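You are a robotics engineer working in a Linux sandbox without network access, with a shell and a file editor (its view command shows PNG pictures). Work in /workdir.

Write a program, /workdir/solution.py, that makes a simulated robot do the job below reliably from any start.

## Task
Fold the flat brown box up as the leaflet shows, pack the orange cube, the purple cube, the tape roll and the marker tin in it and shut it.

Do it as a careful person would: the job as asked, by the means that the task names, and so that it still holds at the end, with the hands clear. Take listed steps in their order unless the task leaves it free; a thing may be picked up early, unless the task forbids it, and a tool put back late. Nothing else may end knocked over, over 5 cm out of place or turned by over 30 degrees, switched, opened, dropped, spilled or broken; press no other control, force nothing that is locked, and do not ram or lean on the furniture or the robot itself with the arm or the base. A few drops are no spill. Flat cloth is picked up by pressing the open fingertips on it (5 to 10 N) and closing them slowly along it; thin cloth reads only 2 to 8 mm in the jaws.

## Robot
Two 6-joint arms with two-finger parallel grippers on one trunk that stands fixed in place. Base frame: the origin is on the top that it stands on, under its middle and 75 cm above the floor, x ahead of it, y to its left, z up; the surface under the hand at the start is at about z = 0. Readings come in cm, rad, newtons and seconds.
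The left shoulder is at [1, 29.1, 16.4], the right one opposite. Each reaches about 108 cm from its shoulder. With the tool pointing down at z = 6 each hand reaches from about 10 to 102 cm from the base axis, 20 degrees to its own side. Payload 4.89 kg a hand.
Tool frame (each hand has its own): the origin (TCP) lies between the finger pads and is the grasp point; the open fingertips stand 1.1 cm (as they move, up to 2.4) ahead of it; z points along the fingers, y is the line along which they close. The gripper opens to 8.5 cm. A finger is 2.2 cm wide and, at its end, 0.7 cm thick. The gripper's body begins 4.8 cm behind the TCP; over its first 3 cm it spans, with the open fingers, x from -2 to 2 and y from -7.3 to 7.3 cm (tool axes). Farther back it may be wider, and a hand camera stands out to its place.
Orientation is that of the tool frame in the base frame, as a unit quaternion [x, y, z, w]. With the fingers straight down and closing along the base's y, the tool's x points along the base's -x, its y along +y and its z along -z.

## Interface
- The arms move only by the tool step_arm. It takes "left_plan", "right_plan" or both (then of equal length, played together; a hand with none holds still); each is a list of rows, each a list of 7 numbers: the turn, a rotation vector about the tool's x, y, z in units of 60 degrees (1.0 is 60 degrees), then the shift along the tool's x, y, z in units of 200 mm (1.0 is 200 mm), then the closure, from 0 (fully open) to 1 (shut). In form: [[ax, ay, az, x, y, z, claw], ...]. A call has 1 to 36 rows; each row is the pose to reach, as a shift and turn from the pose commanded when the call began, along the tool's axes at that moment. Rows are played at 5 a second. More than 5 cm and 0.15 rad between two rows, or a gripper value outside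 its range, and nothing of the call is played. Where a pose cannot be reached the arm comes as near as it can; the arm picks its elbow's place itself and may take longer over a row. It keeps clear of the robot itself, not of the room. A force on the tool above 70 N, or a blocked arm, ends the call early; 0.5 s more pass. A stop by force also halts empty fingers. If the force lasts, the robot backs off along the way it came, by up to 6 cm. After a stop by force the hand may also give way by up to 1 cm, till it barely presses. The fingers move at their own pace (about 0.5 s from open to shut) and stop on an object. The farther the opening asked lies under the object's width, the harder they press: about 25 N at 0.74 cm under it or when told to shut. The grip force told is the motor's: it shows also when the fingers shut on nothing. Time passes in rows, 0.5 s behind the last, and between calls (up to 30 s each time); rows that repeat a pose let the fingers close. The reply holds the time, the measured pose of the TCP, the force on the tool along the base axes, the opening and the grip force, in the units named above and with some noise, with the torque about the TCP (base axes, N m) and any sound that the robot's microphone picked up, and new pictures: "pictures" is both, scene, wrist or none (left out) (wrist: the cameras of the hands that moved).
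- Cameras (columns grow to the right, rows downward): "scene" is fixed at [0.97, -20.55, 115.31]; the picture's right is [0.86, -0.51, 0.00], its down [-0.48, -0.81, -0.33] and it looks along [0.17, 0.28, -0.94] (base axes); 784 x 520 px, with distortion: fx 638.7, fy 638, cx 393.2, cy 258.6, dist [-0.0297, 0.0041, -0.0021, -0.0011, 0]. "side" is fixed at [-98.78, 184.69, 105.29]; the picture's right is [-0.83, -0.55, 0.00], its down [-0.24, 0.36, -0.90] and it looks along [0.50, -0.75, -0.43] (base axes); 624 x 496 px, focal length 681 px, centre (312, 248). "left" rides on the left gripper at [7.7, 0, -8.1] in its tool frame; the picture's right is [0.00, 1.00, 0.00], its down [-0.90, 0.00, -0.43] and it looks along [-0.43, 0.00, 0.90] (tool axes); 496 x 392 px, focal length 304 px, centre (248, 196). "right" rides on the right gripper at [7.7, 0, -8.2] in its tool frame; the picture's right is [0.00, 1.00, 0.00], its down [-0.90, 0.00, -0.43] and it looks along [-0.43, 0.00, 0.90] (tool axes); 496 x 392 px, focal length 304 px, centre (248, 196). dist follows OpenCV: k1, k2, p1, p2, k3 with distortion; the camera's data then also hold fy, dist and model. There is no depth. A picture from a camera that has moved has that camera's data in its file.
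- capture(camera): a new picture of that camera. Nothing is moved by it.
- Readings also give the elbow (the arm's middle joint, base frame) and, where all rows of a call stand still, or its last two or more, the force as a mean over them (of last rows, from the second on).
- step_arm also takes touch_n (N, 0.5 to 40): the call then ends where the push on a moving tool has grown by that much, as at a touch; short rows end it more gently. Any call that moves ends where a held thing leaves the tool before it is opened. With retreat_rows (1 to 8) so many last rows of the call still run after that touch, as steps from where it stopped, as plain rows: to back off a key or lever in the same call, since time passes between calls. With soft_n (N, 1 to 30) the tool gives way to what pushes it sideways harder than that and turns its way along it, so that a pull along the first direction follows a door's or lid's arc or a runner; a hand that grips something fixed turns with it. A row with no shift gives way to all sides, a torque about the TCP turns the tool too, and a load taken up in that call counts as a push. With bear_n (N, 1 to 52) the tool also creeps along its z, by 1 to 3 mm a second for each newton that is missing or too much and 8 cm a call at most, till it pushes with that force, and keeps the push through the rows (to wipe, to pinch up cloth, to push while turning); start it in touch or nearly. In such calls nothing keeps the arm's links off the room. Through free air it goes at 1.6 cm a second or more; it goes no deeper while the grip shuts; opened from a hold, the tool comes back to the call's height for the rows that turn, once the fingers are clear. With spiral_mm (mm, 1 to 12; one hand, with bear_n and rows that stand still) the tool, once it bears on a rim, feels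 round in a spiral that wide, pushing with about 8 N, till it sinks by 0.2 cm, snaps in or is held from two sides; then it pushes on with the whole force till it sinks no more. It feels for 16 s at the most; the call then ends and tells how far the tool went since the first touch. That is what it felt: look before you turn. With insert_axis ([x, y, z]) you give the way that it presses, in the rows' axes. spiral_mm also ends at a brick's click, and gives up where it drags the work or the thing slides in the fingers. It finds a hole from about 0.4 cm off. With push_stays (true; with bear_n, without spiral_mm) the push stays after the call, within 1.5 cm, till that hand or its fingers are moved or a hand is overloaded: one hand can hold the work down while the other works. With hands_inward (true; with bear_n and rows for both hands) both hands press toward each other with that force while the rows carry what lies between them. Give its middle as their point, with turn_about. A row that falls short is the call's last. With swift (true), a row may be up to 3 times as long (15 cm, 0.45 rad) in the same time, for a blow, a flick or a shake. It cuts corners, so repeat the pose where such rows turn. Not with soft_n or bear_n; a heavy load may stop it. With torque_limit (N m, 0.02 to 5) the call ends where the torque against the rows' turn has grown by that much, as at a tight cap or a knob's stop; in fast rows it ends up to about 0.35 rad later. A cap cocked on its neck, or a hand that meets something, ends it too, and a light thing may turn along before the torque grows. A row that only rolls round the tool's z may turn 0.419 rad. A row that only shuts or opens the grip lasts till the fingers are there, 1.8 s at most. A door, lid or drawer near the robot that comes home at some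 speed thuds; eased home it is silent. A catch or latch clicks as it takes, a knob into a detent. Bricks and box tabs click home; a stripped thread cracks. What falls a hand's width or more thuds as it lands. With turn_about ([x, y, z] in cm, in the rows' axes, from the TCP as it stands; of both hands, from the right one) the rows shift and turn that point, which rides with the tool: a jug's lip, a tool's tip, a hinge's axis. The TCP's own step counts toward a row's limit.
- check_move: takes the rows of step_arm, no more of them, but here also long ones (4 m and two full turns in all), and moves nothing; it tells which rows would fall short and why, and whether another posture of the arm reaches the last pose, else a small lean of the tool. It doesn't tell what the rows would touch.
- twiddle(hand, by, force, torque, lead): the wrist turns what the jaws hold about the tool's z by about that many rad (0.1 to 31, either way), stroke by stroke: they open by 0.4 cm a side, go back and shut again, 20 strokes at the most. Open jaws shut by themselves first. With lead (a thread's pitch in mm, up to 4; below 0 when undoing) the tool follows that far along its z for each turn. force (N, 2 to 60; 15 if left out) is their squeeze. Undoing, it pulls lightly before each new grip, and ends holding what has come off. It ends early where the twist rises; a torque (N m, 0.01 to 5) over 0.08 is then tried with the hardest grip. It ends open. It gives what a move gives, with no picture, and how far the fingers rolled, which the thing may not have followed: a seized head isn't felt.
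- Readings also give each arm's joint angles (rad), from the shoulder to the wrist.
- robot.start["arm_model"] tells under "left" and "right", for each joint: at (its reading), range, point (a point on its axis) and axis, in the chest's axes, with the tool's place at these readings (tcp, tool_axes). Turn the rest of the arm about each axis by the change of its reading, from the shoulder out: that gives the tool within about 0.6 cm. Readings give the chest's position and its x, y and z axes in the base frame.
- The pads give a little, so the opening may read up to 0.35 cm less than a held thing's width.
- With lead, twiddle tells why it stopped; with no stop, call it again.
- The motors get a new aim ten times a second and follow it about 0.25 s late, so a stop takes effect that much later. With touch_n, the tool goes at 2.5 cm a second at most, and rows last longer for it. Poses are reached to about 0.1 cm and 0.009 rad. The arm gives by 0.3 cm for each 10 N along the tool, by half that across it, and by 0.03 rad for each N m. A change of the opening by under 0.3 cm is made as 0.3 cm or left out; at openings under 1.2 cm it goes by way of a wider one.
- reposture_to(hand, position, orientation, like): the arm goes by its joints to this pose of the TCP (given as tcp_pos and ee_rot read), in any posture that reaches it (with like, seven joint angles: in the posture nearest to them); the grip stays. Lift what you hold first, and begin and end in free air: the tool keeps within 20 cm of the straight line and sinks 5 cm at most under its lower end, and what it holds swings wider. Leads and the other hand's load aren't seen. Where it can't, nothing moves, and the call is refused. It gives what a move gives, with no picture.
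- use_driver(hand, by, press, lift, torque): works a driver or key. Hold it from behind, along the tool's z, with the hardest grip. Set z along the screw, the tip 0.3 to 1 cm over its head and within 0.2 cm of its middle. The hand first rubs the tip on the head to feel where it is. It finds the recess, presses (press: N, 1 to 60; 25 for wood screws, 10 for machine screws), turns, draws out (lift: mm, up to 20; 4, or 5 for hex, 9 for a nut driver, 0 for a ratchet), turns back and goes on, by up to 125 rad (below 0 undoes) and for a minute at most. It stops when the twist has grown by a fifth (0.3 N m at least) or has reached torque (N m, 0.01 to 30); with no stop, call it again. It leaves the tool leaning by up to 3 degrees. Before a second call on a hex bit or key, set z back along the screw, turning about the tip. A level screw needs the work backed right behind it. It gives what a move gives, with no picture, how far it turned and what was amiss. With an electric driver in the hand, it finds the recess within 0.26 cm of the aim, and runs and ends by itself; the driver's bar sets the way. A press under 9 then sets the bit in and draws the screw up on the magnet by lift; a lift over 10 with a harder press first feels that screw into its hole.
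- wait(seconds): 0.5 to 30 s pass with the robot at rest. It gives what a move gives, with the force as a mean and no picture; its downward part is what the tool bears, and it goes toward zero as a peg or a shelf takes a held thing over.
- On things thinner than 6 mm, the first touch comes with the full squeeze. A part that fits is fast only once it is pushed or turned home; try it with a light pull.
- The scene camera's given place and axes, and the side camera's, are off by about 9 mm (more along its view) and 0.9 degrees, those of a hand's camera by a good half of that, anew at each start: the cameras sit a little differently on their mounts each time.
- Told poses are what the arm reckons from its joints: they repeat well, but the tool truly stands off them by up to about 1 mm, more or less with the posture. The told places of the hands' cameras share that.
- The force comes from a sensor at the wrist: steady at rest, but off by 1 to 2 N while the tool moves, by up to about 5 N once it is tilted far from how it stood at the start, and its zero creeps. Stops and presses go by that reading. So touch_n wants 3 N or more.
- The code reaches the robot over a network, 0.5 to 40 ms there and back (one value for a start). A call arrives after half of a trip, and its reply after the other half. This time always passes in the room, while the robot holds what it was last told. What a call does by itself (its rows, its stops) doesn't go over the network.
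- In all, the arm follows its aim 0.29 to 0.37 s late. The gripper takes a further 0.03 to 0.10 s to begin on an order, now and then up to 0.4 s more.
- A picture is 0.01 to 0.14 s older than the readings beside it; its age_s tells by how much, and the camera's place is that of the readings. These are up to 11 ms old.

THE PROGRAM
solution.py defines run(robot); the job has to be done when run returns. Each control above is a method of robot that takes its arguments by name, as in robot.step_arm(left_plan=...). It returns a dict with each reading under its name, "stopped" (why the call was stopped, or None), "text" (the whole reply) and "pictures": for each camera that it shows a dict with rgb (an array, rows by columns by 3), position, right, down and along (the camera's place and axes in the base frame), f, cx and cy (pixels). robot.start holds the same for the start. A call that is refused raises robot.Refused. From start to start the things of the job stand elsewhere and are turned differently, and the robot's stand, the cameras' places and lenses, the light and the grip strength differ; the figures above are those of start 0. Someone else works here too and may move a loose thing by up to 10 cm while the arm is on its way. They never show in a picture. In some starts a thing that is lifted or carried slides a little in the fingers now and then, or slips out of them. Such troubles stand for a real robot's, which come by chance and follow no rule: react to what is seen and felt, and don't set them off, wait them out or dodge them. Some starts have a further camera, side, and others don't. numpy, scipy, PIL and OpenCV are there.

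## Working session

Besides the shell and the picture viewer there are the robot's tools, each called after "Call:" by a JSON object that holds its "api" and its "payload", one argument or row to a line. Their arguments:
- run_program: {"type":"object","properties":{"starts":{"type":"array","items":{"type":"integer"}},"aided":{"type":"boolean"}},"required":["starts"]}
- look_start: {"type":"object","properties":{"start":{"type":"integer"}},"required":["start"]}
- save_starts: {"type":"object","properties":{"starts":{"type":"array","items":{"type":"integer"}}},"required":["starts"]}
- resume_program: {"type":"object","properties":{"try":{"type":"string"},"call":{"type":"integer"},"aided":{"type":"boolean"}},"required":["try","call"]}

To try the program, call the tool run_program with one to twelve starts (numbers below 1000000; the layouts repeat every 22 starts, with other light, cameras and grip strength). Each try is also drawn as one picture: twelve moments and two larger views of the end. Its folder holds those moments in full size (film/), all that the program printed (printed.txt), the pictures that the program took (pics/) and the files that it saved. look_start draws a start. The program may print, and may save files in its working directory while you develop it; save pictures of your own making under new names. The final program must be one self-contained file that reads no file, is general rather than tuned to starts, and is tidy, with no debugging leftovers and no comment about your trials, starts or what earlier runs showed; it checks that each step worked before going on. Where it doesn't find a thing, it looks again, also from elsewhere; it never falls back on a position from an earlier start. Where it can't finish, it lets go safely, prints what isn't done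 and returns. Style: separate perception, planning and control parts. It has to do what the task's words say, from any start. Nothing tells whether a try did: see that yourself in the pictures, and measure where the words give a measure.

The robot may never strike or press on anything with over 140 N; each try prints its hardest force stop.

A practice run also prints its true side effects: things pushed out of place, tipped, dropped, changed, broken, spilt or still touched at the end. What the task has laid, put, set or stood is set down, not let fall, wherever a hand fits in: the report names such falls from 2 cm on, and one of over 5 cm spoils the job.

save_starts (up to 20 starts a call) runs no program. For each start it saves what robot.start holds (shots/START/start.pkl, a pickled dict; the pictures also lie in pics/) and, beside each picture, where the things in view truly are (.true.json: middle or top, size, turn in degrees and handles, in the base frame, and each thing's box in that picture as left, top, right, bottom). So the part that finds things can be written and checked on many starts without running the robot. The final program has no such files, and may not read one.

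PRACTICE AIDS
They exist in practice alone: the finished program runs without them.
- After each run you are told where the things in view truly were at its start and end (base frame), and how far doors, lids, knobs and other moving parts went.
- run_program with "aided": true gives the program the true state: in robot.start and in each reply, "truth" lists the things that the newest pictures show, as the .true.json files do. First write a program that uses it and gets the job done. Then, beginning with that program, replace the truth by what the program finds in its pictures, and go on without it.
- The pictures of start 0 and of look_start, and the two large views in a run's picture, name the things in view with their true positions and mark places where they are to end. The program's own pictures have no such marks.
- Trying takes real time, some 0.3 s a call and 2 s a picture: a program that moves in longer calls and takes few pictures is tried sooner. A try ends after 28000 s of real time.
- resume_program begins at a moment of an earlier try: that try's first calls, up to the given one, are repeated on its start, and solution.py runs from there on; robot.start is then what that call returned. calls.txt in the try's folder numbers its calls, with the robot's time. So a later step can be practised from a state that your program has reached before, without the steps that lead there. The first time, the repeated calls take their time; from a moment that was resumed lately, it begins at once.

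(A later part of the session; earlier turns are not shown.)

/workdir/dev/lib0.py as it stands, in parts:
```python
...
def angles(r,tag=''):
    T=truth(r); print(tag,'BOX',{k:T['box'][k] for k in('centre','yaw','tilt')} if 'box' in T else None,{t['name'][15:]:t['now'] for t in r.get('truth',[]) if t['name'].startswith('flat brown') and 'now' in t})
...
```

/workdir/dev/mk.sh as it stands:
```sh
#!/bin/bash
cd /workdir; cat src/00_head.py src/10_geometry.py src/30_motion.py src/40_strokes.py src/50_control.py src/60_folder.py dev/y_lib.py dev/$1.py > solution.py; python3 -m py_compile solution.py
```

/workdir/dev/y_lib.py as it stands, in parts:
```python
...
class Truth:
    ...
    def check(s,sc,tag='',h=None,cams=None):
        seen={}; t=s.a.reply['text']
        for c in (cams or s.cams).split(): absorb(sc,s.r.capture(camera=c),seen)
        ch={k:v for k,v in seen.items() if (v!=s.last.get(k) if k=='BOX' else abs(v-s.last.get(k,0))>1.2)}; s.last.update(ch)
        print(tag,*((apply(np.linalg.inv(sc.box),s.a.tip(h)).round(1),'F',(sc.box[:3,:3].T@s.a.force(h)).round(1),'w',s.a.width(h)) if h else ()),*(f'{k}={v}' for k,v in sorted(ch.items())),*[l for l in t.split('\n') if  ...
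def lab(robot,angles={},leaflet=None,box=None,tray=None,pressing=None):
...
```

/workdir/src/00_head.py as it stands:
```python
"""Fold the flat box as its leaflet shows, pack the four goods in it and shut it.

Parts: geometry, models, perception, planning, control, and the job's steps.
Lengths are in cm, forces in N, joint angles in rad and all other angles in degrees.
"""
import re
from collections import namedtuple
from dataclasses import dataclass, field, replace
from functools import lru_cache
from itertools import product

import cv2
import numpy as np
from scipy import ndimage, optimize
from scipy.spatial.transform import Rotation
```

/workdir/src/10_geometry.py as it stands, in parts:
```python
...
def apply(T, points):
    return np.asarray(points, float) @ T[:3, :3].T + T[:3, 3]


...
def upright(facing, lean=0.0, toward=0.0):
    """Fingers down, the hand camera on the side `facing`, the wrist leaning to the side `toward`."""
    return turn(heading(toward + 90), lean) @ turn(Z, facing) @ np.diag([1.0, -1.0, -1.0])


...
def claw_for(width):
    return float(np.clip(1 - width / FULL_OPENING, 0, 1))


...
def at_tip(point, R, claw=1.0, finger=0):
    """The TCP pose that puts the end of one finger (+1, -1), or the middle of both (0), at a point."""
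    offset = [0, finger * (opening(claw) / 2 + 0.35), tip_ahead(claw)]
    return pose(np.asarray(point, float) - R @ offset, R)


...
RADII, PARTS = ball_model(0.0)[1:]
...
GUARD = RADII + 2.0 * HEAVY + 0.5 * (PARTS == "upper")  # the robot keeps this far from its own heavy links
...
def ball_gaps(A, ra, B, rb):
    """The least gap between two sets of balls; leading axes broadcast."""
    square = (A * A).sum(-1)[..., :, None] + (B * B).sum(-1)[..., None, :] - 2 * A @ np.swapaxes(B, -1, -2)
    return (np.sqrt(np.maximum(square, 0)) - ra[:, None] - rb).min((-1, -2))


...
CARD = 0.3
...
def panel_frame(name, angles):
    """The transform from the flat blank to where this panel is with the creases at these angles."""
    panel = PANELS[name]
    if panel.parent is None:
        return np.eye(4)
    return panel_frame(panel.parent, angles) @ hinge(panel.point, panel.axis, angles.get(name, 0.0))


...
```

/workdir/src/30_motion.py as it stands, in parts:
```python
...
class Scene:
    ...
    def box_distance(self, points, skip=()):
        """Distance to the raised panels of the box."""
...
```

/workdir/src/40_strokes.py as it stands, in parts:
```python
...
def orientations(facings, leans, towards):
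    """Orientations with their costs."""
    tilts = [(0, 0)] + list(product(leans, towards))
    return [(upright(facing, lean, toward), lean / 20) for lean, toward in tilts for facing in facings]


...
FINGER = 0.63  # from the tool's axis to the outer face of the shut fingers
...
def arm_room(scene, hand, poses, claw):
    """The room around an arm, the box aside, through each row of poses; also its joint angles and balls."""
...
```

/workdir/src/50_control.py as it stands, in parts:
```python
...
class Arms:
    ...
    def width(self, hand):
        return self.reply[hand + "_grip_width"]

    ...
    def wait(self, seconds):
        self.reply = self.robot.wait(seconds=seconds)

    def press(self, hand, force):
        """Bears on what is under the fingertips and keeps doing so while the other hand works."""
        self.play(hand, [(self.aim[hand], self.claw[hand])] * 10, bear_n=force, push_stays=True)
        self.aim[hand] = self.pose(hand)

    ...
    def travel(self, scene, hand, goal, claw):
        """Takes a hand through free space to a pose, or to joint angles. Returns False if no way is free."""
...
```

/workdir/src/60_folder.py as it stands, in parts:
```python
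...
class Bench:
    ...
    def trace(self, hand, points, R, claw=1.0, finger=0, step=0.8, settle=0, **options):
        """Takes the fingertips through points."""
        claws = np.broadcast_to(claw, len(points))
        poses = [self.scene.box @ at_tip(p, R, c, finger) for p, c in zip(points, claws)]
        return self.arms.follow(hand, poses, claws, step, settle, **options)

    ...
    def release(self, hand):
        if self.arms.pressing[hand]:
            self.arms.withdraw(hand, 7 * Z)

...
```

```bash
cd /workdir; for f in y_lib x4 x5 x8 x9 x10 x11 x12 x13; do echo "### $f"; cat dev/$f.py; done; ls runs | tail -30; cat runs/054_start11/calls.txt | tail -40
```

```text
### y_lib
np.set_printoptions(precision=2,suppress=True,linewidth=200)
NAMES={'front wall':'front','wall top':'rim','inner wall':'inner','back wall':'back','lid flap':'flap','right lid wing':'right wing','left lid wing':'left wing'}
def short(n): return n.replace('right ','R').replace('left ','L').replace('front ear','FE').replace('back ear','BE')
def absorb(sc,r,seen=None):
    for t in r.get('truth',[]):
        n=t['name']
        if n=='flat brown box':
            sc.box=planar(*t['centre'][:2],t['yaw'])
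            if seen is not None: seen['BOX']=(*t['centre'],t['yaw'],t['tilt'])
        elif n.startswith('flat brown') and 'now' in t:
            n=NAMES.get(n[15:],n[15:]); sc.angles[n]=t['now']
            if seen is not None: seen[short(n)]=t['now']
        elif n=='flat box leaflet': sc.leaflet=planar(*t['centre'][:2],t['yaw']+90)@pose([-LEAFLET_DEPTH/2,0,0])
        elif n=='goods tray': sc.tray=planar(*t['centre'][:2],t['yaw'])
class Truth:
    def __init__(s,robot,arms): s.r=robot; s.a=arms; s.last={}; s.cams='left right'
    def check(s,sc,tag='',h=None,cams=None):
        seen={}; t=s.a.reply['text']
        for c in (cams or s.cams).split(): absorb(sc,s.r.capture(camera=c),seen)
        ch={k:v for k,v in seen.items() if (v!=s.last.get(k) if k=='BOX' else abs(v-s.last.get(k,0))>1.2)}; s.last.update(ch)
        print(tag,*((apply(np.linalg.inv(sc.box),s.a.tip(h)).round(1),'F',(sc.box[:3,:3].T@s.a.force(h)).round(1),'w',s.a.width(h)) if h else ()),*(f'{k}={v}' for k,v in sorted(ch.items())),*[l for l in t.split('\n') if 'sound' in l or 'click' in l or 'heard' in l])
def lab(robot,angles={},leaflet=None,box=None,tray=None,pressing=None):
    a=Arms(robot); sc=Scene(); sc.angles.update(angles)
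    if leaflet: sc.leaflet=planar(*leaflet[:2],leaflet[2]+90)@pose([-LEAFLET_DEPTH/2,0,0])
    if box: sc.box=planar(*box)
    if tray: sc.tray=planar(*tray)
    if pressing: a.pressing[pressing]=40
    sc.clutter=((planar(48.2,10.1,0),np.array([3.4,3.4,6.8])),(planar(28.3,43.3,-4),np.array([11,8,2.])))
    absorb(sc,robot.start); E=Truth(robot,a); E.last={short(k):v for k,v in angles.items()}
    return Bench(a,sc,E),a,sc,E
def do_flap(B,n,peak,hold):
    h,w=B.take_up(flap_stroke(n,B.scene.angles,peak)); B.lift_flap(h,w,n); B.fold_flap(h,w,n,peak,hold); B.eyes.check(B.scene,'free')
def do_ear(B,n,peak=145,hold=2.5):
    h,w=B.take_up(ear_stroke(n,B.scene.angles,peak)); B.fold_ear(h,w,n,peak,hold); B.eyes.check(B.scene,'free')
### x4
def run(robot):
    B,a,sc,E=lab(robot,{},(49.2,-23,-90),(22.2,-5.6,17))
    do_flap(B,'right side',152,6); do_flap(B,'left side',152,6)
    do_ear(B,'right front ear')
    B.slide('left',at_tip((9.4,3,2.5),upright(90)),[planar(25,-1,10),planar(27,2,0)]); E.check(sc,'slid')
    for n in ('left front ear','right back ear','left back ear'): do_ear(B,n)
    h,w=B.take_up(front_stroke(sc.angles)); B.lift_flap(h,w,'inner'); B.fold_flap(h,w,'inner',115,.5); E.check(sc,'free')
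    B.pull_up_front(h,w.turn); E.check(sc,'free')
### x5
def run(robot):
    ang={'right side':80,'left side':79.5,'right front ear':82.6,'left front ear':85,'right back ear':83,'left back ear':85,'front':47,'inner':23}
    B,a,sc,E=lab(robot,ang,(49.2,-23,-90),(27.9,0,11),pressing='left'); h='right'
    R=sc.box[:3,:3].T@a.pose(h)[:3,:3]; R=upright(round(yaw_of(R)/90)*90); lead=int(np.sign(R[1,1])); print(R,lead)
    B.trace(h,[(0,-18,12),(0,-17,7.5)],R,1.0,step=2); E.check(sc,'behind',h)
    B.trace(h,[(0,-12,8)],R); E.check(sc,'p1',h)
    B.trace(h,[(0,-10.7,8.4)],R); E.check(sc,'p2',h)
    for al in (25,50,70,88):
        B.trace(h,[(0,-10.2+3.4*np.sin(np.radians(t))-0.5*np.cos(np.radians(t)),5.6+3.0*np.cos(np.radians(t))+.3*np.sin(np.radians(t))) for t in (al-10,al)],R); E.check(sc,f'arc{al}',h)
    p=B.tip(h)+[0,0.35,0]; p=np.array([0,-6.5,5.95])
    B.trace(h,[p]*8,R,np.linspace(1,claw_for(4.2),8),lead); E.check(sc,'opened',h)
    c=claw_for(4.2)
    for z in (5,4,3,1.5):
        B.trace(h,[(0,-6.0,z)],R,c,lead,step=.4); E.check(sc,f'down{z}',h)
    for w in (3,2,1.2,0):
        y=-10.2+max(w,0.95)/2
        B.trace(h,[(0,y,1.5)],R,claw_for(w),0,step=.2,settle=2); E.check(sc,f'pinch{w}',h)

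### x8
def said(a): return [l for l in a.reply['text'].split('\n') if not l.startswith(('left','right','chest','time'))]
def run(robot):
    ang={'right side':80,'left side':79.5,'right front ear':82.6,'left front ear':85,'right back ear':83,'left back ear':85,'front':47,'inner':23}
    B,a,sc,E=lab(robot,ang,(50.8,-22.8,-93),(27.9,0,11),pressing='left'); h='right'; g='left'; best=[]
    for sx in (1,-1):
      for R,c1 in orientations((0,180),(10,),(0,180)):
        PA=np.array([at_tip(q,R) for q in [(5*sx,-17,7.5),(5*sx,-6.8,6),(5*sx,-8.4,2.2)]])
        ra,_,ba=arm_room(sc,h,(sc.box@PA)[None],1.0)
        if ra[0]<0: continue
        for Rg,c2 in PIN_TURNS:
            P=np.array([at_tip(q,Rg) for q in [(-6*sx,-9.7,5.5),(-6*sx,-9.7,10)]])
            rb,_,bb=arm_room(sc,g,(sc.box@P)[None],1.0); ap=ball_gaps(bb[0][:,None],GUARD,ba[0][None,1:],GUARD).min()
            if rb[0]>0: best.append((min(ra[0],rb[0],ap,3)-2*c1-2*c2,sx,R,Rg,ra,rb,ap))
    best=max(best,key=lambda b:b[0]); print(best); _,sx,R,Rg=best[:4]; x=5*sx
    B.release('left'); poses,room,costs,balls=pin_options(sc,Stroke('x','x',[],1,(),[ang]),'left',[(-3*sx,5,.3),(-5*sx,3,.3)])
    ap=ball_gaps(balls,GUARD,balls_of(h,joints_for(h,sc.box@at_tip((x,-6.8,6),R)),1),GUARD); j=np.argmax(np.minimum(np.minimum(ap,room),3)-costs)
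    B.pin('left',poses[j])
    print(a.travel(sc,h,sc.box@at_tip((x,-18.5,12),R),1.0))
    B.trace(h,[(x,-17,7.5)],R,1.0,step=2); E.check(sc,'behind',h)
    B.trace(h,[(x,-12,8),(x,-10.7,8.4)],R); E.check(sc,'p2',h)
    arc=lambda t:(x,-10.2+3.4*np.sin(np.radians(t))-0.5*np.cos(np.radians(t)),5.6+3.0*np.cos(np.radians(t))+.3*np.sin(np.radians(t)))
    B.trace(h,[arc(t) for t in range(15,96,10)],R); E.check(sc,'arc',h)
    B.release(g); E.check(sc,'unpinned',h)
    print(a.travel(sc,g,sc.box@at_tip((-6*sx,-10.2,10),Rg),1.0))
    B.trace(g,[(-6*sx,-10.2,6.4)],Rg,step=2); print(a.feel(g,-1.5*Z)); E.check(sc,'touch',g)
    a.press(g,35); E.check(sc,'top',g)
    for y,z in [(-5.8,5.2),(-5.8,4.2),(-6.3,3.2),(-7.2,2.4),(-7.8,2.2),(-8.2,2.2),(-8.5,2.2),(-8.7,2.2)]:
        B.trace(h,[(x,y,z)],R,step=.4,settle=2); E.check(sc,'roll',h); print(B.tip(g).round(2),a.force(g),said(a))
        if np.linalg.norm(a.force(h))>25: break
### x9
def said(a): return [l for l in a.reply['text'].split('\n') if not l.startswith(('left','right','chest','time'))]
def run(robot):
    ang={'right side':88,'left side':88,'right front ear':90,'left front ear':90,'right back ear':83,'left back ear':85,'front':90,'inner':91,'rim':89}
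    B,a,sc,E=lab(robot,ang,(50.8,-22.8,-93),(27.1,-1.1,17)); h='right'; g='left'; a.pressing[g]=48
    def chk(t):
        E.check(sc,t,h); print('   ',B.tip(g).round(2),a.force(g),said(a))
    a.withdraw(g,8*Z); chk('off'); print(a.reply['text'], list(a.reply))
    a.withdraw(h,9*Z); chk('off')
    a.wait(10); chk('later')
    E.check(sc,'all',cams='scene side')
### x10
def run(robot):
    ang={'right side':89,'left side':89,'right front ear':90,'left front ear':90,'right back ear':83,'left back ear':85,'front':90,'inner':91,'rim':89}
    B,a,sc,E=lab(robot,ang,(50.8,-22.8,-93),(27.1,-1.1,17))
    places=[planar(25,-8,8),planar(22,-15,-6)]
    best=max(((arm_room(sc,h,np.array([p@at_tip((sx*9.4,y,2.5),upright(f)) for p in [sc.box]+places])[None],.5)[0][0],h,sx,y,f) for h in HANDS for sx in (1,-1) for y in (0,) for f in (90,270)))
    print(best); _,h,sx,y,f=best
    B.slide(h,at_tip((sx*9.4,y,2.5),upright(f)),places); E.check(sc,'slid')
    do_flap(B,'right wing',152,6); do_flap(B,'left wing',152,6); do_flap(B,'flap',112,3)
### x11
def run(robot):
    ang={'right side':89,'left side':89,'right front ear':90,'left front ear':90,'right back ear':83,'left back ear':85,'front':90,'inner':91,'rim':89}
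    B,a,sc,E=lab(robot,ang,(50.8,-22.8,-93),(22,-15,-5.4),pressing='left'); h='right'; n='right wing'
    w=Way(upright(90),-3,None,None,0)
    B.lift_flap(h,w,n); B.fold_flap(h,w,n,152,6); E.check(sc,'free')
    do_flap(B,'left wing',152,6); do_flap(B,'flap',112,3)
### x12
def wing_path(s,th,R,peak,count):
    F=panel_frame('lid',{'back':th}); r=3.4
    normal=F[:3,:3]@np.array([s*np.sin(np.radians(peak)),0,-np.cos(np.radians(peak))])
    half=1.1*abs(normal@R[:,0])+FINGER*abs(normal@R[:,1])+CARD/2
    w=np.radians(np.linspace(-50,peak-np.degrees(np.arcsin(half/r)),count))
    return apply(F,np.column_stack([s*(8.85+r*np.cos(w)),np.full(count,28.7),.15+r*np.sin(w)]))
def hold(th,flap,depth,x=0,facing=180,claw=1.0):
    F=panel_frame('lid',{'back':th}); up=heading(th+flap)[[2,0,1]]
    R=turn(X,th+flap-90)@upright(facing)
    return at_tip(apply(F,[x,33.7,.15])-depth*up,R,claw)
def run(robot):
    ang={'right side':89,'left side':89,'right front ear':90,'left front ear':90,'right back ear':83,'left back ear':85,'front':90,'inner':91,'rim':89,'flap':62,'left wing':86}
    B,a,sc,E=lab(robot,ang,(50.8,-22.8,-93),(22.1,-14.85,-5.4)); h='left'; g='right'; x=0; R=upright(180); a.pressing[g]=12
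    pin=np.linalg.inv(sc.box)@a.pose(g); pin[2,3]=2.66
    c=claw_for(5); print(a.travel(sc,h,sc.box@at_tip((x,34.6,9),R,c),c))
    B.trace(h,[(x,34.6,1.)],R,c,step=2)
    for w in (1.4,.7,0): B.trace(h,[(x,33.72+.85*w/5,1.)],R,claw_for(w),step=.15,settle=2)
    E.check(sc,'pinched',h)
    a.follow(h,[sc.box@hold(t,90-t,-.85) for t in range(3,94,3)],step=1.5); a.wait(4); E.check(sc,'up',h)
    a.follow(h,[sc.box@hold(t,0,-.85) for t in range(90,59,-3)],step=1.5); E.check(sc,'lean',h)
    a.follow(h,[sc.box@hold(60,0,-.85)],claw_for(1.2),settle=2); a.follow(h,[sc.box@hold(60,0,2.3)],step=1)
    a.grip(h,claw_for(.7)); a.grip(h,1.); E.check(sc,'deep',h)
    B.release(g); sc.angles.update({'back':60,'lid':0,'flap':0}); best=[]
    for Rg,cost in orientations(range(0,360,45),(15,30),range(0,360,45)):
        P=wing_path(1,60,Rg,150,7); P=np.array([at_tip(p,Rg) for p in [P[0]+[4,0,2],*P]])
        room,_,balls=arm_room(sc,g,(sc.box@P)[None],1.0); ap=ball_gaps(balls[0],GUARD,a.balls(h),GUARD).min()
        m=PARTS!='pad'; lid=(sc.box_distance(balls[0][:,m],('right wing',))-RADII[m]).min()
        if room[0]>0: best.append((min(room[0],ap,lid+1.5,3)-.5*cost,room[0],ap,lid,Rg))
    best=max(best,key=lambda b:b[0]); print(best); Rg=best[-1]; P=wing_path(1,60,Rg,150,22)
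    print(a.travel(sc,g,sc.box@at_tip(P[0]+[4,0,2],Rg),1.0)); B.trace(g,P[:1],Rg); E.check(sc,'behind',g)
    B.trace(g,P[:7],Rg); E.check(sc,'mid',g);B.trace(g,P[7:13],Rg); E.check(sc,'mid',g); B.trace(g,P[13:],Rg); a.wait(5); E.check(sc,'peak',g)
    B.trace(g,[*P[-2:10:-1],P[11]+[4,-2,2]],Rg,step=1.5); E.check(sc,'free',g,'left right scene side')
### x13
def wing_path(s,R,peak,count):
    normal=np.array([s*np.sin(np.radians(peak))*1.0,np.cos(np.radians(peak)),0]); r=3.4
    half=1.1*abs(normal@R[:,0])+FINGER*abs(normal@R[:,1])+CARD/2
    w=np.radians(np.linspace(-45,peak-np.degrees(np.arcsin(half/r)),count))
    return np.column_stack([s*(8.85+r*np.cos(w)),9.9-r*np.sin(w),np.full(count,19.0)])
def run(robot):
    ang={'right side':89,'left side':89,'right front ear':90,'left front ear':90,'right back ear':83,'left back ear':85,'front':90,'inner':91,'rim':89,'flap':62,'left wing':86}
    B,a,sc,E=lab(robot,ang,(50.8,-22.8,-93),(22.1,-14.85,-5.4),pressing='right'); h='left'; g='right'; x=-5; R=upright(180)
    a.pressing[g]=12; a.claw[h]=1.0
    arc=lambda t:(x,9.9+23.8*np.cos(np.radians(t)),1.3+23.8*np.sin(np.radians(t)))
    for t0 in (0,30,60):
        B.trace(h,[arc(t) for t in range(t0+3,t0+31,3)],R,step=1.5); E.check(sc,f'arc{t0+30}',h)
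    B.release(g); sc.angles.update({'back':90,'lid':0,'flap':0}); best=[]
    for Rg,cost in orientations(range(0,360,45),(15,30),(270,315,0)):
        P=wing_path(1,Rg,150,7); P=np.array([at_tip(p,Rg) for p in [P[0]+[4,0,2],*P]])
        room,_,balls=arm_room(sc,g,(sc.box@P)[None],1.0); ap=ball_gaps(balls[0],GUARD,a.balls(h),GUARD).min()
        m=PARTS!='pad'; lid=(sc.box_distance(balls[0][:,m],('right wing',))-RADII[m]).min()
        if room[0]>0: best.append((min(room[0],ap,lid+1.5,3)-cost,room[0],ap,lid,Rg))
    best=max(best,key=lambda b:b[0]); print(best); Rg=best[-1]; P=wing_path(1,Rg,150,22)
    print(a.travel(sc,g,sc.box@at_tip(P[0]+[4,0,2],Rg),1.0)); B.trace(g,P[:1],Rg); E.check(sc,'behind',g)
    B.trace(g,P[:12],Rg); E.check(sc,'mid',g); B.trace(g,P[12:],Rg); a.wait(5); E.check(sc,'peak',g)
    B.trace(g,[*P[-2:10:-1],P[11]+[4,-2,2]],Rg,step=1.5); E.check(sc,'free',g,'left right scene side')
025_start11
026_start11
027_start11
028_start11
029_start11
030_start11
031_start11
032_start11
033_start11
034_start11
035_start11
036_start11
037_start11
038_start11
039_start11
040_start11
041_start11
042_start11
043_start11
044_start11
045_start11
046_start11
047_start11
048_start11
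049_start11
050_start11
051_start11
052_start11
053_start11
054_start11
368 537.0 s step_arm
369 539.0 s step_arm
370 540.2 s step_arm
371 541.4 s step_arm
372 541.5 s capture
373 541.5 s capture
374 548.3 s step_arm
375 552.8 s wait
376 552.9 s capture
377 552.9 s capture
378 555.7 s step_arm
379 555.8 s capture
380 555.8 s capture
381 557.0 s step_arm
382 558.4 s step_arm
383 559.8 s step_arm
384 561.2 s step_arm
385 561.3 s capture
386 561.3 s capture
387 562.7 s step_arm
388 568.6 s step_arm
389 574.4 s step_arm
390 576.2 s step_arm
391 576.3 s capture
392 576.3 s capture
393 579.1 s step_arm
394 579.1 s capture
395 579.2 s capture
396 581.8 s step_arm
397 581.8 s capture
398 581.9 s capture
399 584.3 s step_arm
400 589.8 s wait
401 589.8 s capture
402 589.9 s capture
403 593.3 s step_arm
404 593.3 s capture
405 593.4 s capture
406 593.4 s capture
407 593.4 s capture
```

View /workdir/start0/pics/000_scene.png

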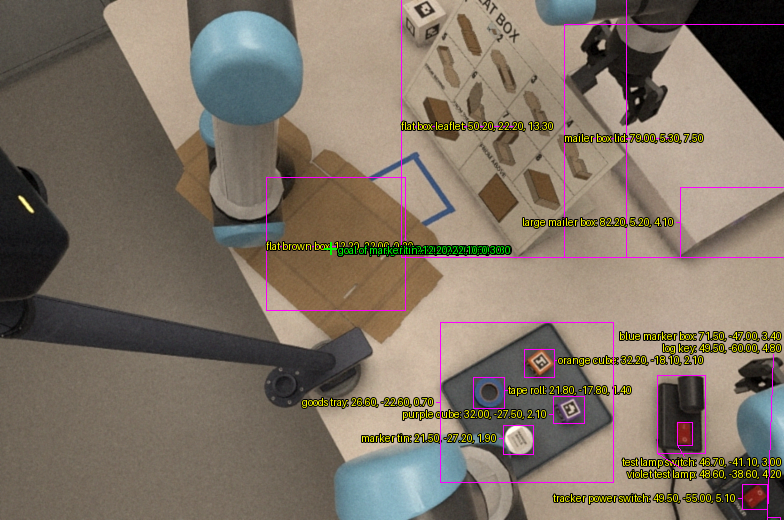

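```bash
cd /workdir; ls view pics | head -40; cat dev/m.py; cat dev/layouts.py; cat dev/feas.py; cat dev/f2.py; cat shots/0/pics/000_scene.true.json | head -c 3000
```

```text
pics:

view:
a.png
b.png
c.png
d.png
scene0.png
scene10.png
import sys,cv2,numpy as np
# usage: m.py out cols scale files...
out,cols,sc=sys.argv[1],int(sys.argv[2]),float(sys.argv[3]); fs=sys.argv[4:]
ims=[cv2.imread(f) for f in fs]
h,w=int(ims[0].shape[0]*sc),int(ims[0].shape[1]*sc)
M=np.zeros(((len(ims)+cols-1)//cols*h,cols*w,3),np.uint8)
for i,(f,im) in enumerate(zip(fs,ims)):
    im=cv2.resize(im,(w,h),interpolation=cv2.INTER_CUBIC if sc>1 else cv2.INTER_AREA)
    im=np.clip(im.astype(float)*min(2.0,235/np.percentile(im,99)),0,255).astype(np.uint8)
    cv2.putText(im,f.split('/')[-1][:-4],(4,14),0,0.5,(0,255,255),1)
    M[i//cols*h:(i//cols+1)*h,i%cols*w:(i%cols+1)*w]=im
cv2.imwrite('/workdir/view/'+out+'.png',M)
import sys; sys.path.insert(0,'/workdir/dev')
from ortho import *
import pickle
def things(s):
    T={}
    for c in('scene','side','left','right'):
        try:
            for t in json.load(open(f'/workdir/shots/{s}/pics/000_{c}.true.json'))['things']: T[t['name']]=t
        except FileNotFoundError: pass
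    return T
def rot(a): a=np.radians(a); return np.array([[np.cos(a),-np.sin(a)],[np.sin(a),np.cos(a)]])
HALF=np.array([(8.8,-20.5),(9.1,-15.4),(14.4,-15.4),(14.4,15.4),(9.2,15.4),(13.2,20),(13.2,31),(9,33.5),(7.4,37.6)])
OUT=np.vstack([HALF,HALF[::-1]*[-1,1]])
def layout(s):
    T=things(s); L={}
    L['box']=(np.array(T['flat brown box']['centre'][:2]),T['flat brown box']['yaw'])
    L['leaflet']=(np.array(T['flat box leaflet']['centre'][:2]),T['flat box leaflet']['yaw'])
    o=T['orange cube']; y=T['marker tin']['yaw']
    L['tray']=((np.array(o['centre'][:2])+T['marker tin']['centre'][:2])/2+rot(y)@[0,-.1],y)
    if 'goods tray' in T: L['tray']=(np.array(T['goods tray']['centre'][:2]),T['goods tray']['yaw'])
    L['items']={n:T[n] for n in('orange cube','purple cube','tape roll','marker tin') if n in T}
    return L
if __name__=='__main__':
    S=2.2; ims=[]; static={}
    for s in range(20):
        for n,t in things(s).items():
            if 'size' in t and 'centre' in t and not n.startswith('flat') and n not in('goods tray','orange cube','purple cube','tape roll','marker tin'): static.setdefault(n,set()).add((tuple(t['centre']),tuple(t['size']),t['yaw']))
    for n,v in static.items(): print(n,v)
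    for s in range(20):
        im=np.full((int(95*S),int(170*S),3),255,np.uint8)
        px=lambda P:np.round(np.stack([(80-P[...,1])*S,(80-P[...,0])*S],-1)).astype(np.int32)
        rect=lambda c,sz,y:px(np.array([[1,1],[1,-1],[-1,-1],[-1,1]])*np.array(sz)/2@rot(y).T+c)
        L=layout(s)
        cv2.fillPoly(im,[px(OUT@rot(L['box'][1]).T+L['box'][0])],(90,140,190))
        cv2.polylines(im,[rect(L['box'][0],(18.8,19.8),L['box'][1])],True,0)
        cv2.fillPoly(im,[rect(L['leaflet'][0],(42,19.3),L['leaflet'][1])],(150,200,150))
        cv2.fillPoly(im,[rect(L['tray'][0],(21,24),L['tray'][1])],(200,170,150))
        for t in L['items'].values(): cv2.circle(im,tuple(px(np.array(t['centre'][:2]))),5,(0,0,255),-1)
        for n,v in static.items():
            for c,sz,y in v: cv2.polylines(im,[rect(np.array(c[:2]),sz[:2],y)],True,(99,99,99))
        for c,r in(((6,42),7.5),((6,-42),7.5),((0,0),4.5)): cv2.circle(im,tuple(px(np.array(c))),int(r*S),(60,60,60),2)
        cv2.line(im,tuple(px(np.array([-8,90]))),tuple(px(np.array([-8,-90]))),0)
        cv2.putText(im,str(s),(3,18),0,.7,(0,0,255),2); ims.append(cv2.copyMakeBorder(im,1,1,1,1,0))
    cv2.imwrite('/workdir/view/a.png',np.vstack([np.hstack(ims[i:i+4]) for i in range(0,20,4)]))
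import sys,time; sys.path.insert(0,'/workdir/dev')
from layouts import layout
for f in ('00_head','10_geometry','30_motion','40_strokes'): exec(open(f'/workdir/src/{f}.py').read())
np.set_printoptions(precision=1,suppress=True,linewidth=200)
def scene_of(s):
    L=layout(s); return Scene(planar(*L['box'][0],L['box'][1]),{},planar(*L['leaflet'][0],L['leaflet'][1]+90)@pose([-LEAFLET_DEPTH/2,0,0]),planar(*L['tray'][0],L['tray'][1]))
def strokes():
    A={}; S=[]
    for n in ('right side','left side'): S.append(flap_stroke(n,A,147)); A={**A,n:88}
    for n in ('right front ear','left front ear','right back ear','left back ear'): S.append(ear_stroke(n,A,145)); A={**A,n:83}
    S.append(front_stroke(A)); A={**A,'front':90,'rim':90,'inner':90}
    for n in ('right wing','left wing','flap'): S.append(flap_stroke(n,A,147)); A={**A,n:85}
    S.append(back_stroke(A)); A={**A,'back':57}
    S.append(shut_stroke(A)); return S
if __name__=='__main__':
  S=strokes(); rng=np.random.default_rng(0)
  for s in map(int,sys.argv[1:]):
    sc=scene_of(s); P=place_grid(sc); t0=time.time()
    print('start',s,'here',np.array([min(plan_stroke(sc,k).room,sc.box_room(sc.box,k.shapes)) for k in S]))
    for k in S:
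        br=sc.box_room(P,k.shapes); ok=np.flatnonzero(br>.7); sub=rng.permutation(ok)[:40]
        r=np.array([plan_stroke(replace(sc,box=P[i]),k).room for i in sub]); i=sub[np.argmax(np.minimum(r,br[sub]))] if len(sub) else 0
        print('  ',k.panel,len(ok),'frac>1.5',(r>1.5).mean().round(2),'best',r.max(initial=-9).round(1),P[i][:2,3],round(yaw_of(P[i])),round(time.time()-t0))
import time
for f in ('00_head','10_geometry','30_motion','40_strokes'): exec(open(f'src/{f}.py').read())
ang={'right side':89,'left side':89,'right front ear':90,'left front ear':90,'right back ear':83,'left back ear':85,'front':90,'inner':91,'rim':89}
sc=Scene(planar(27.1,-1.1,17),ang,planar(50.8,-22.8,-3)@pose([-LEAFLET_DEPTH/2,0,0]),planar(12,-69,-47))
st=[flap_stroke(n,ang,170) for n in ('right wing','left wing','flap')]
res=[]
for x in (22,25,28,30):
  for y in (-30,-25,-20,-15,-10):
    for yaw in (-30,-20,-10,0,10):
        s=replace(sc,box=planar(x,y,yaw)); r0=s.box_room(s.box[None],[ang])[0]
        if r0<.7: continue
        r=[plan_stroke(s,k) for k in st]
        res.append((min(p.room for p in r),x,y,yaw,round(r0,1),[(round(p.room,1),p.hand) for p in r]))
for r in sorted(res,reverse=True)[:14]: print(r)
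{"time_s": 0.0, "things": [{"name": "flat brown box", "centre": [12.2, 22.0, 0.2], "size": [18.8, 19.8, 0.3], "yaw": 17.0, "tilt": 0, "foot_top_z": [0.0, 0.3], "box": [266, 177, 405, 310]}, {"name": "orange cube", "centre": [32.2, -18.1, 2.1], "size": [3.4, 3.4, 3.4], "yaw": -85.0, "tilt": 0, "foot_top_z": [0.4, 3.8], "box": [524, 349, 554, 377]}, {"name": "flat brown box inside", "top": [12.2, 22.1, 0.3], "size": [16.1, 16.1], "yaw": 17.0}, {"name": "purple cube", "centre": [32.0, -27.5, 2.1], "size": [3.4, 3.4, 3.4], "yaw": -97.0, "tilt": 0, "foot_top_z": [0.4, 3.8], "box": [553, 396, 584, 423]}, {"name": "tape roll", "centre": [21.8, -17.8, 1.4], "size": [5.2, 4.9, 1.9], "yaw": -92.0, "tilt": 0, "foot_top_z": [0.4, 2.3], "box": [473, 377, 504, 408]}, {"name": "marker tin", "centre": [21.5, -27.2, 1.9], "size": [4.9, 4.9, 2.9], "yaw": -92.0, "tilt": 0, "foot_top_z": [0.4, 3.3], "box": [503, 425, 533, 454]}, {"name": "test lamp switch", "centre": [46.7, -41.1, 3.0], "handles": [[47.5, -40.1, 2.9]], "moves": "turns", "axis": [-0.79, 0.62, 0.0], "pivot": [46.7, -41.1, 2.8], "now": 7.0, "shut_open": [-7.0, 7.0], "box": [677, 422, 692, 445]}, {"name": "violet test lamp", "centre": [48.6, -38.6, 4.2], "size": [7.2, 12.2, 8.3], "yaw": 142.0, "tilt": 0, "foot_top_z": [0.0, 8.3], "box": [657, 375, 705, 453]}, {"name": "tracker power switch", "centre": [49.5, -55.0, 5.1], "handles": [[48.2, -55.0, 5.4]], "moves": "turns", "axis": [0.0, -1.0, 0.0], "pivot": [49.5, -55.0, 4.9], "now": -7.0, "shut_open": [-7.0, 7.0], "box": [742, 484, 767, 509]}, {"name": "flat box leaflet", "centre": [50.2, 22.2, 13.3], "size": [42.0, 19.3, 26.5], "yaw": -89.0, "tilt": 0, "foot_top_z": [0.0, 26.5], "box": [401, -9, 626, 257]}, {"name": "log key", "centre": [49.5, -60.0, 4.8], "handles": [[49.5, -60.0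, 5.4]], "moves": "slides", "axis": [0.0, 0.0, -1.0], "now": -0.0, "shut_open": [0.0, 0.5], "box": [767, 517, 780, 521]}, {"name": "calibration key", "centre": [49.5, -65.0, 4.8], "handles": [[49.5, -65.0, 5.4]], "moves": "slides", "axis": [0.0, 0.0, -1.0], "now": -0.0, "shut_open": [0.0, 0.5]}, {"name": "mailer box lid", "centre": [79.0, 5.3, 7.5], "handles": [[68.1, 5.5, 3.0]], "moves": "turns", "axis": [0.02, 1.0, 0.0], "pivot": [95.9, 4.9, 8.2], "now": -0.0, "shut_open": [0.0, 125.0], "box": [564, 24, 792, 257]}, {"name": "blue marker box", "centre": [71.5, -47.0, 3.4], "size": [6.8, 6.8, 6.8], "yaw": -102.0, "tilt": 0, "foot_top_z": [0.0, 6.8], "box": [785, 373, 792, 379]}, {"name": "goods tray", "centre": [26.6, -22.6, 0.7], "size": [21.0, 24.0, 1.3], "yaw": -92.0, "tilt": 0, "foot_top_z": [0.0, 1.3], "box": [440, 322, 613, 482]}, {"name": "large mailer box", "centre": [82.2, 5.2, 4.1], "size": [41.4, 27.5, 8.2], "yaw": -91.0, "tilt": 0, "foot_top_z": [0.0, 8.2], "box": [680, 187, 792, 257]}]}
```

View /workdir/view/a.png

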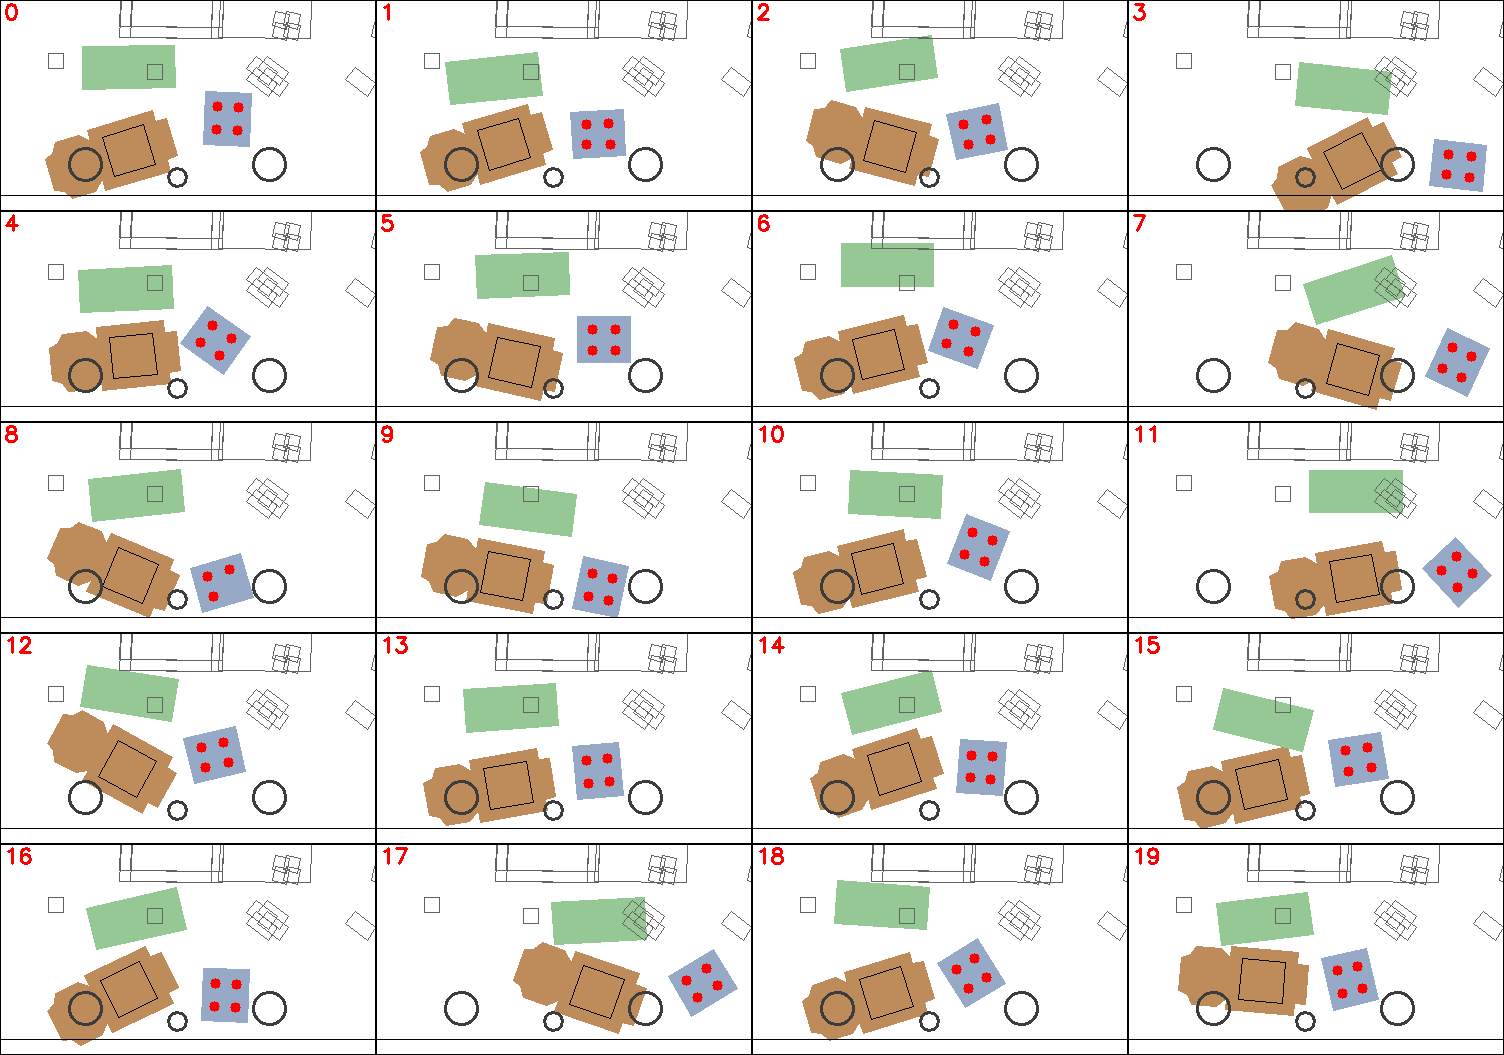

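```bash
cd /workdir; ls runs/054_start11 runs/054_start11/pics | head -40; cat runs/054_start11/printed.txt | cut -c1-220; python3 - <<'E'
import cv2
for n in 'bcd':
    print(n,cv2.imread(f'/workdir/view/{n}.png').shape)
E
```

```text
runs/054_start11:
calls.txt
film
film.png
pics
printed.txt
solution.py

runs/054_start11/pics:
432_left.json
432_left.png
433_right.json
433_right.png
437_left.json
437_left.png
438_right.json
438_right.png
440_left.json
440_left.png
441_right.json
441_right.png
446_left.json
446_left.png
447_right.json
447_right.png
452_left.json
452_left.png
453_right.json
453_right.png
456_left.json
456_left.png
457_right.json
457_right.png
459_left.json
459_left.png
460_right.json
460_right.png
463_left.json
463_left.png
464_right.json
True
pinched [-0.2 33.7  1. ] F [-0.1  0.5  0.3] w 0.28 BOX=(22.3, -14.9, 0.2, -5.0, 0) flap=89.7
up [-0.   8.7 24.7] F [-0.1  1.3  0.1] w 0.28 LBE=89.2 back=83.9 flap=-5.3 lid=11.1
lean [-0.1 22.9 21.4] F [-1.1 -1.8 -1.6] w 0.28 BOX=(22.3, -15.7, 0.3, -5.0, 1) LBE=87.2 back=54.4 flap=1.1 lid=3.4
deep [ 0.1 21.1 18.7] F [-1.3  0.1  0.7] w 0.28 BOX=(22.2, -16.2, 0.2, -5.0, 0) back=56.0
(np.float64(2.5600589827384987), np.float64(6.250868424929504), np.float64(4.301767704253491), np.float64(1.4350589827384987), array([[ 0.98, -0.02, -0.18],
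       [ 0.02, -0.98,  0.18],
       [-0.18, -0.18, -0.97]]))
True
behind [15.1 23.  15.2] F [29.6  1.4 -2.4] w 0.0 BOX=(17.8, -16.6, 0.9, -8.0, 5) RBE=86.3 Rwing=-5.8 back=49.9 flap=3.0 lid=8.2
mid [15.8 19.7 16.4] F [ 5.7  4.  -2.5] w 0.0 BOX=(13.1, -15.3, 1.4, -12.0, 8) Rwing=29.9 back=51.8 lid=6.4
mid [11.  17.  17.8] F [ 5.1  1.9 -0.2] w 0.0 BOX=(13.0, -15.4, 1.5, -12.0, 8) Rwing=111.9
peak [ 6.5 16.8 17.7] F [ 1.3 -0.2 -0.2] w 0.0 BOX=(13.6, -15.5, 1.5, -10.0, 8) Rwing=55.9 back=50.5 lid=7.7
free [15.2 15.2 19.6] F [ 0.3  0.7 -0.1] w 0.0
b (672, 1440, 3)
c (1018, 1288, 3)
d (2352, 1488, 3)
```

View /workdir/start0/pics/000_side.png

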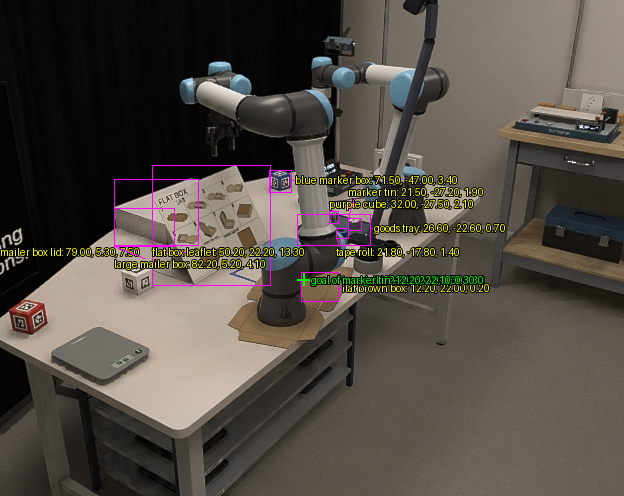

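```bash
cd /workdir; cat > dev/x14.py <<'E'
def wing_path(s,R,peak,count,y0,z):
    normal=np.array([s*np.sin(np.radians(peak)),np.cos(np.radians(peak)),0]); r=3.3
    half=1.1*abs(normal@R[:,0])+FINGER*abs(normal@R[:,1])+CARD/2
    w=np.radians(np.linspace(-50,peak-np.degrees(np.arcsin(half/r)),count))
    return np.column_stack([s*(8.85+r*np.cos(w)),y0-r*np.sin(w),np.full(count,z)])
def run(robot):
    ang={'right side':89,'left side':89,'right front ear':90,'left front ear':90,'right back ear':83,'left back ear':85,'front':90,'inner':91,'rim':89,'flap':62,'left wing':86}
    B,a,sc,E=lab(robot,ang,(50.8,-22.8,-93),(22.1,-14.85,-5.4)); h='left'; g='right'; x=0; R=upright(180); a.pressing[g]=12
    a.press(g,35)
    lead=-int(np.sign(R[1,1])); c=claw_for(5); print(a.travel(sc,h,sc.box@at_tip((x,36.8,9),R,c,lead),c))
    B.trace(h,[(x,36.8,2.6)],R,c,lead,step=2)
    on=lambda t:apply(panel_frame('back',{'back':t}),[x,33.85,2.65])+[0,.3,0]
    B.trace(h,[on(0)+[0,.3,0]],R,c,lead,step=.4); E.check(sc,'on',h)
    for t0 in (0,15,45):
        t1={0:15,15:45,45:88}[t0]
        B.trace(h,[on(t) for t in np.linspace(t0,t1,(t1-t0)//3+1)[1:]],R,c,lead,step=1.5); E.check(sc,f'arc{t1}',h)
    p=on(88)
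    B.trace(h,[p+[0,.2,-1.1]],R,c,lead,step=.3); E.check(sc,'down',h)
    B.trace(h,[p+[0,.2,-1.1]],R,claw_for(2.8),lead,step=.2,settle=2); E.check(sc,'narrow',h)
    y0=10.75
    for w,z in ((2.4,-2.2),(1.8,-3),(1.2,-3),(0,-3)):
        B.trace(h,[(x,y0+.15-max(w,.6)/2,p[2]+z)],R,claw_for(w),step=.2,settle=2); E.check(sc,f'pinch{w}',h)
    B.release(g); E.check(sc,'unpinned',h); sc.angles.update({'back':85,'lid':5,'flap':175}); best=[]
    for Rg,cost in orientations(range(0,360,45),(15,25),(270,315,0)):
        P=wing_path(1,Rg,152,7,y0-.15,19.3); P=np.array([at_tip(q,Rg) for q in [P[0]+[0,0,6],*P]])
        room,_,balls=arm_room(sc,g,(sc.box@P)[None],1.0); ap=ball_gaps(balls[0],GUARD,a.balls(h),GUARD).min()
        m=PARTS!='pad'; lid=(sc.box_distance(balls[0][:,m],('right wing',))-RADII[m]).min()
        if room[0]>0: best.append((min(room[0],ap,lid+1.5,3)-.5*cost,room[0],ap,lid,Rg))
    best=max(best,key=lambda b:b[0]); print(best); Rg=best[-1]; P=wing_path(1,Rg,152,22,y0-.15,19.3)
    print(a.travel(sc,g,sc.box@at_tip(P[0]+[0,0,6],Rg),1.0)); B.trace(g,P[:1],Rg); E.check(sc,'behind',g)
    for i,j in ((0,6),(6,8),(8,11),(11,15)): B.trace(g,P[i:j],Rg); E.check(sc,'mid',g); print(a.width(h),a.reply['left_wrist_torque'])
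    B.trace(g,P[15:],Rg); a.wait(5); E.check(sc,'peak',g)
    B.trace(g,[*P[-2:10:-1],P[11]+[3,-3,2]],Rg,step=1.5); E.check(sc,'free',g,'left right scene side')
E
dev/mk.sh x14
```

```text
(no output)
```

Call:
{"api": "resume_program", "payload": {
  "try": "051_start11",
  "call": 366,
  "aided": true
}}

```text
start 11: the program ran to its end; ended at 593 s after 62 calls; force stops 0; side effects: none; picture: runs/055_start11/film.png
truly, at the start (base frame, cm): flat brown box middle [9.6, -22.1, 0.2], turned 10.0 degrees; orange cube middle [13.2, -61.8, 2.1], turned -40.0 degrees; flat brown box inside top [9.6, -22.0, 0.3], turned 10.0 degrees; purple cube middle [19.5, -68.7, 2.1], turned -52.0 degrees; tape roll middle [5.4, -68.9, 1.4], turned -47.0 degrees; marker tin middle [11.8, -75.8, 1.9], turned -47.0 degrees; flat box leaflet middle [49.2, -23.0, 13.3], turned -90.0 degrees; small white box middle [48.1, 10.1, 3.4], turned -90.0 degrees; mailer box lid middle [74.0, -39.7, 7.5], turned to -0.0 degrees (shut 0.0, open 125.0); violet test lamp middle [43.6, -83.6, 4.2], turned 142.0 degrees; flat brown box right back ear middle [19.1, -7.8, 0.2], turned to 0.0 degrees (shut 90.0, open 0.0); large mailer box middle [77.2, -39.8, 4.1], turned -91.0 degrees; flat brown box right side middle [21.3, -20.0, 0.2], turned to 0.0 degrees (shut 90.0, open 0.0); test lamp switch middle [41.7, -86.1, 3.0], turned to 7.0 degrees (shut -7.0, open 7.0); flat brown box right lid wing middle [15.9, 4.1, 0.2], turned to 0.0 degrees (shut 90.0, open 0.0); flat brown box right front ear middle [23.5, -32.3, 0.2], turned to -0.0 degrees (shut 90.0, open 0.0)
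truly, at the end (base frame, cm): flat brown box middle [22.2, -14.9, 0.2], turned -5.0 degrees; orange cube middle [13.2, -61.8, 2.1], turned -40.0 degrees; flat brown box inside top [22.2, -14.7, 0.3], turned -5.0 degrees; purple cube middle [19.5, -68.7, 2.1], turned -52.0 degrees; tape roll middle [5.4, -68.9, 1.4], turned -47.0 degrees; marker tin middle [11.8, -75.8, 1.9], turned -47.0 degrees; flat brown box left back ear middle [16.5, -4.5, 2.7], turned to 84.6 degrees (shut 90.0, open 0.0); flat brown box right back ear middle [29.7, -5.6, 2.7], turned to 82.5 degrees (shut 90.0, open 0.0); flat brown box right side middle [31.6, -15.8, 2.7], turned to 89.1 degrees (shut 90.0, open 0.0); flat box leaflet middle [50.8, -22.8, 13.3], turned -93.0 degrees; flat brown box back wall middle [23.3, -2.5, 0.2], turned to 0.5 degrees (shut 90.0, open 0.0); flat brown box left side middle [12.8, -14.0, 2.7], turned to 89.7 degrees (shut 90.0, open 0.0); flat brown box lid middle [24.4, 9.3, 0.2], turned to -0.6 degrees (shut 90.0, open 0.0); flat brown box left lid wing middle [15.4, 10.5, 2.1], turned to 86.0 degrees (shut 90.0, open 0.0); flat brown box wall top middle [21.3, -24.4, 5.2], turned to 87.9 degrees (shut 90.0, open 0.0); flat brown box inner wall middle [21.3, -24.1, 2.7], turned to 91.3 degrees (shut 90.0, open 0.0)
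truly, parts that move: mailer box lid turns from 0 (shut) to 125 (open) degrees: -0 at the start, -0 to -0 on the way, -0 at the end; flat brown box right back ear turns from 90 (shut) to 0 (open) degrees: 0 at the start, 0 to 82.5 on the way, 82.5 at the end; flat brown box right side turns from 90 (shut) to 0 (open) degrees: 0 at the start, 0 to 89.1 on the way, 89.1 at the end; test lamp switch turns from -7 (shut) to 7 (open) degrees: 7 at the start, 7 to 7 on the way, 7 at the end; flat brown box right lid wing turns from 90 (shut) to 0 (open) degrees: 0 at the start, 0 to 1.3 on the way, 1.3 at the end; flat brown box right front ear turns from 90 (shut) to 0 (open) degrees: -0 at the start, -0 to 89.6 on the way, 89.6 at the end; flat brown box inner wall turns from 90 (shut) to 0 (open) degrees: 91.2 at the start, 91.2 to 91.3 on the way, 91.3 at the end; flat brown box front wall turns from 90 (shut) to 0 (open) degrees: 89.4 at the start, 89.4 to 89.4 on the way, 89.4 at the end
True
on [-0.  37.4  2.7] F [-0.9  3.1  0.9] w 4.99 BOX=(22.1, -14.9, 0.2, -5.0, 0) flap=95.4
arc15 [-0.  35.6  8.8] F [-0.3  1.7  0. ] w 4.99 BOX=(22.1, -14.9, 0.1, -5.0, 0) back=7.8 flap=93.1 lid=8.5
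arc45 [-0.1 28.2 18.9] F [0.2 0.2 0.3] w 5.05 BOX=(22.1, -14.9, 0.2, -5.0, 0) back=0.5 flap=61.7
arc88 [-0.1 11.4 24.2] F [0.3 0.6 0.3] w 5.05 lid=-0.6
down [-0.1 11.6 23.1] F [0.3 0.4 0.9] w 5.05
narrow [-0.1 10.5 23.1] F [-0.   0.5  0.7] w 2.85 BOX=(22.2, -14.9, 0.2, -5.0, 0)
pinch2.4 [-0.1  9.7 22. ] F [0.1 0.8 0.4] w 2.57
pinch1.8 [-0.1 10.  21.2] F [ 0.  -0.2  0.7] w 1.95
pinch1.2 [-0.1 10.3 21.2] F [ 0.2 -0.3  0.4] w 1.15
pinch0 [-0.1 10.6 21.2] F [-0.3 -0.   0.5] w 0.0
unpinned [-0.1 10.6 21.2] F [-0.3 -0.   0.3] w 0.0
(np.float64(1.471257053733999), np.float64(8.069509771481352), np.float64(3.127932865497102), np.float64(0.5962570537339991), array([[ 0.95, -0.05, -0.3 ],
       [ 0.05, -0.95,  0.3 ],
       [-0.3 , -0.3 , -0.91]]))
True
behind [11.  13.1 19.3] F [0.9 0.4 1.1] w 0.0 Rwing=1.3
mid [12.1 10.9 19.3] F [0.5 1.1 0.2] w 0.0
0.0 [0.01, -0.02, -0.02]
mid [12.1  9.9 19.3] F [1.4 1.1 0.6] w 0.0
0.0 [0.0, -0.02, -0.02]
mid [11.5  8.6 19.3] F [1.5 0.8 0.2] w 0.0
0.0 [0.02, -0.02, -0.02]
mid [ 9.9  7.4 19.3] F [1.8 1.1 0.3] w 0.0
0.0 [0.01, -0.04, -0.02]
peak [ 6.7  8.1 19.3] F [1.7 0.1 0.6] w 0.0
free [14.2  5.2 21.3] F [0.5 0.7 0.7] w 0.0
```

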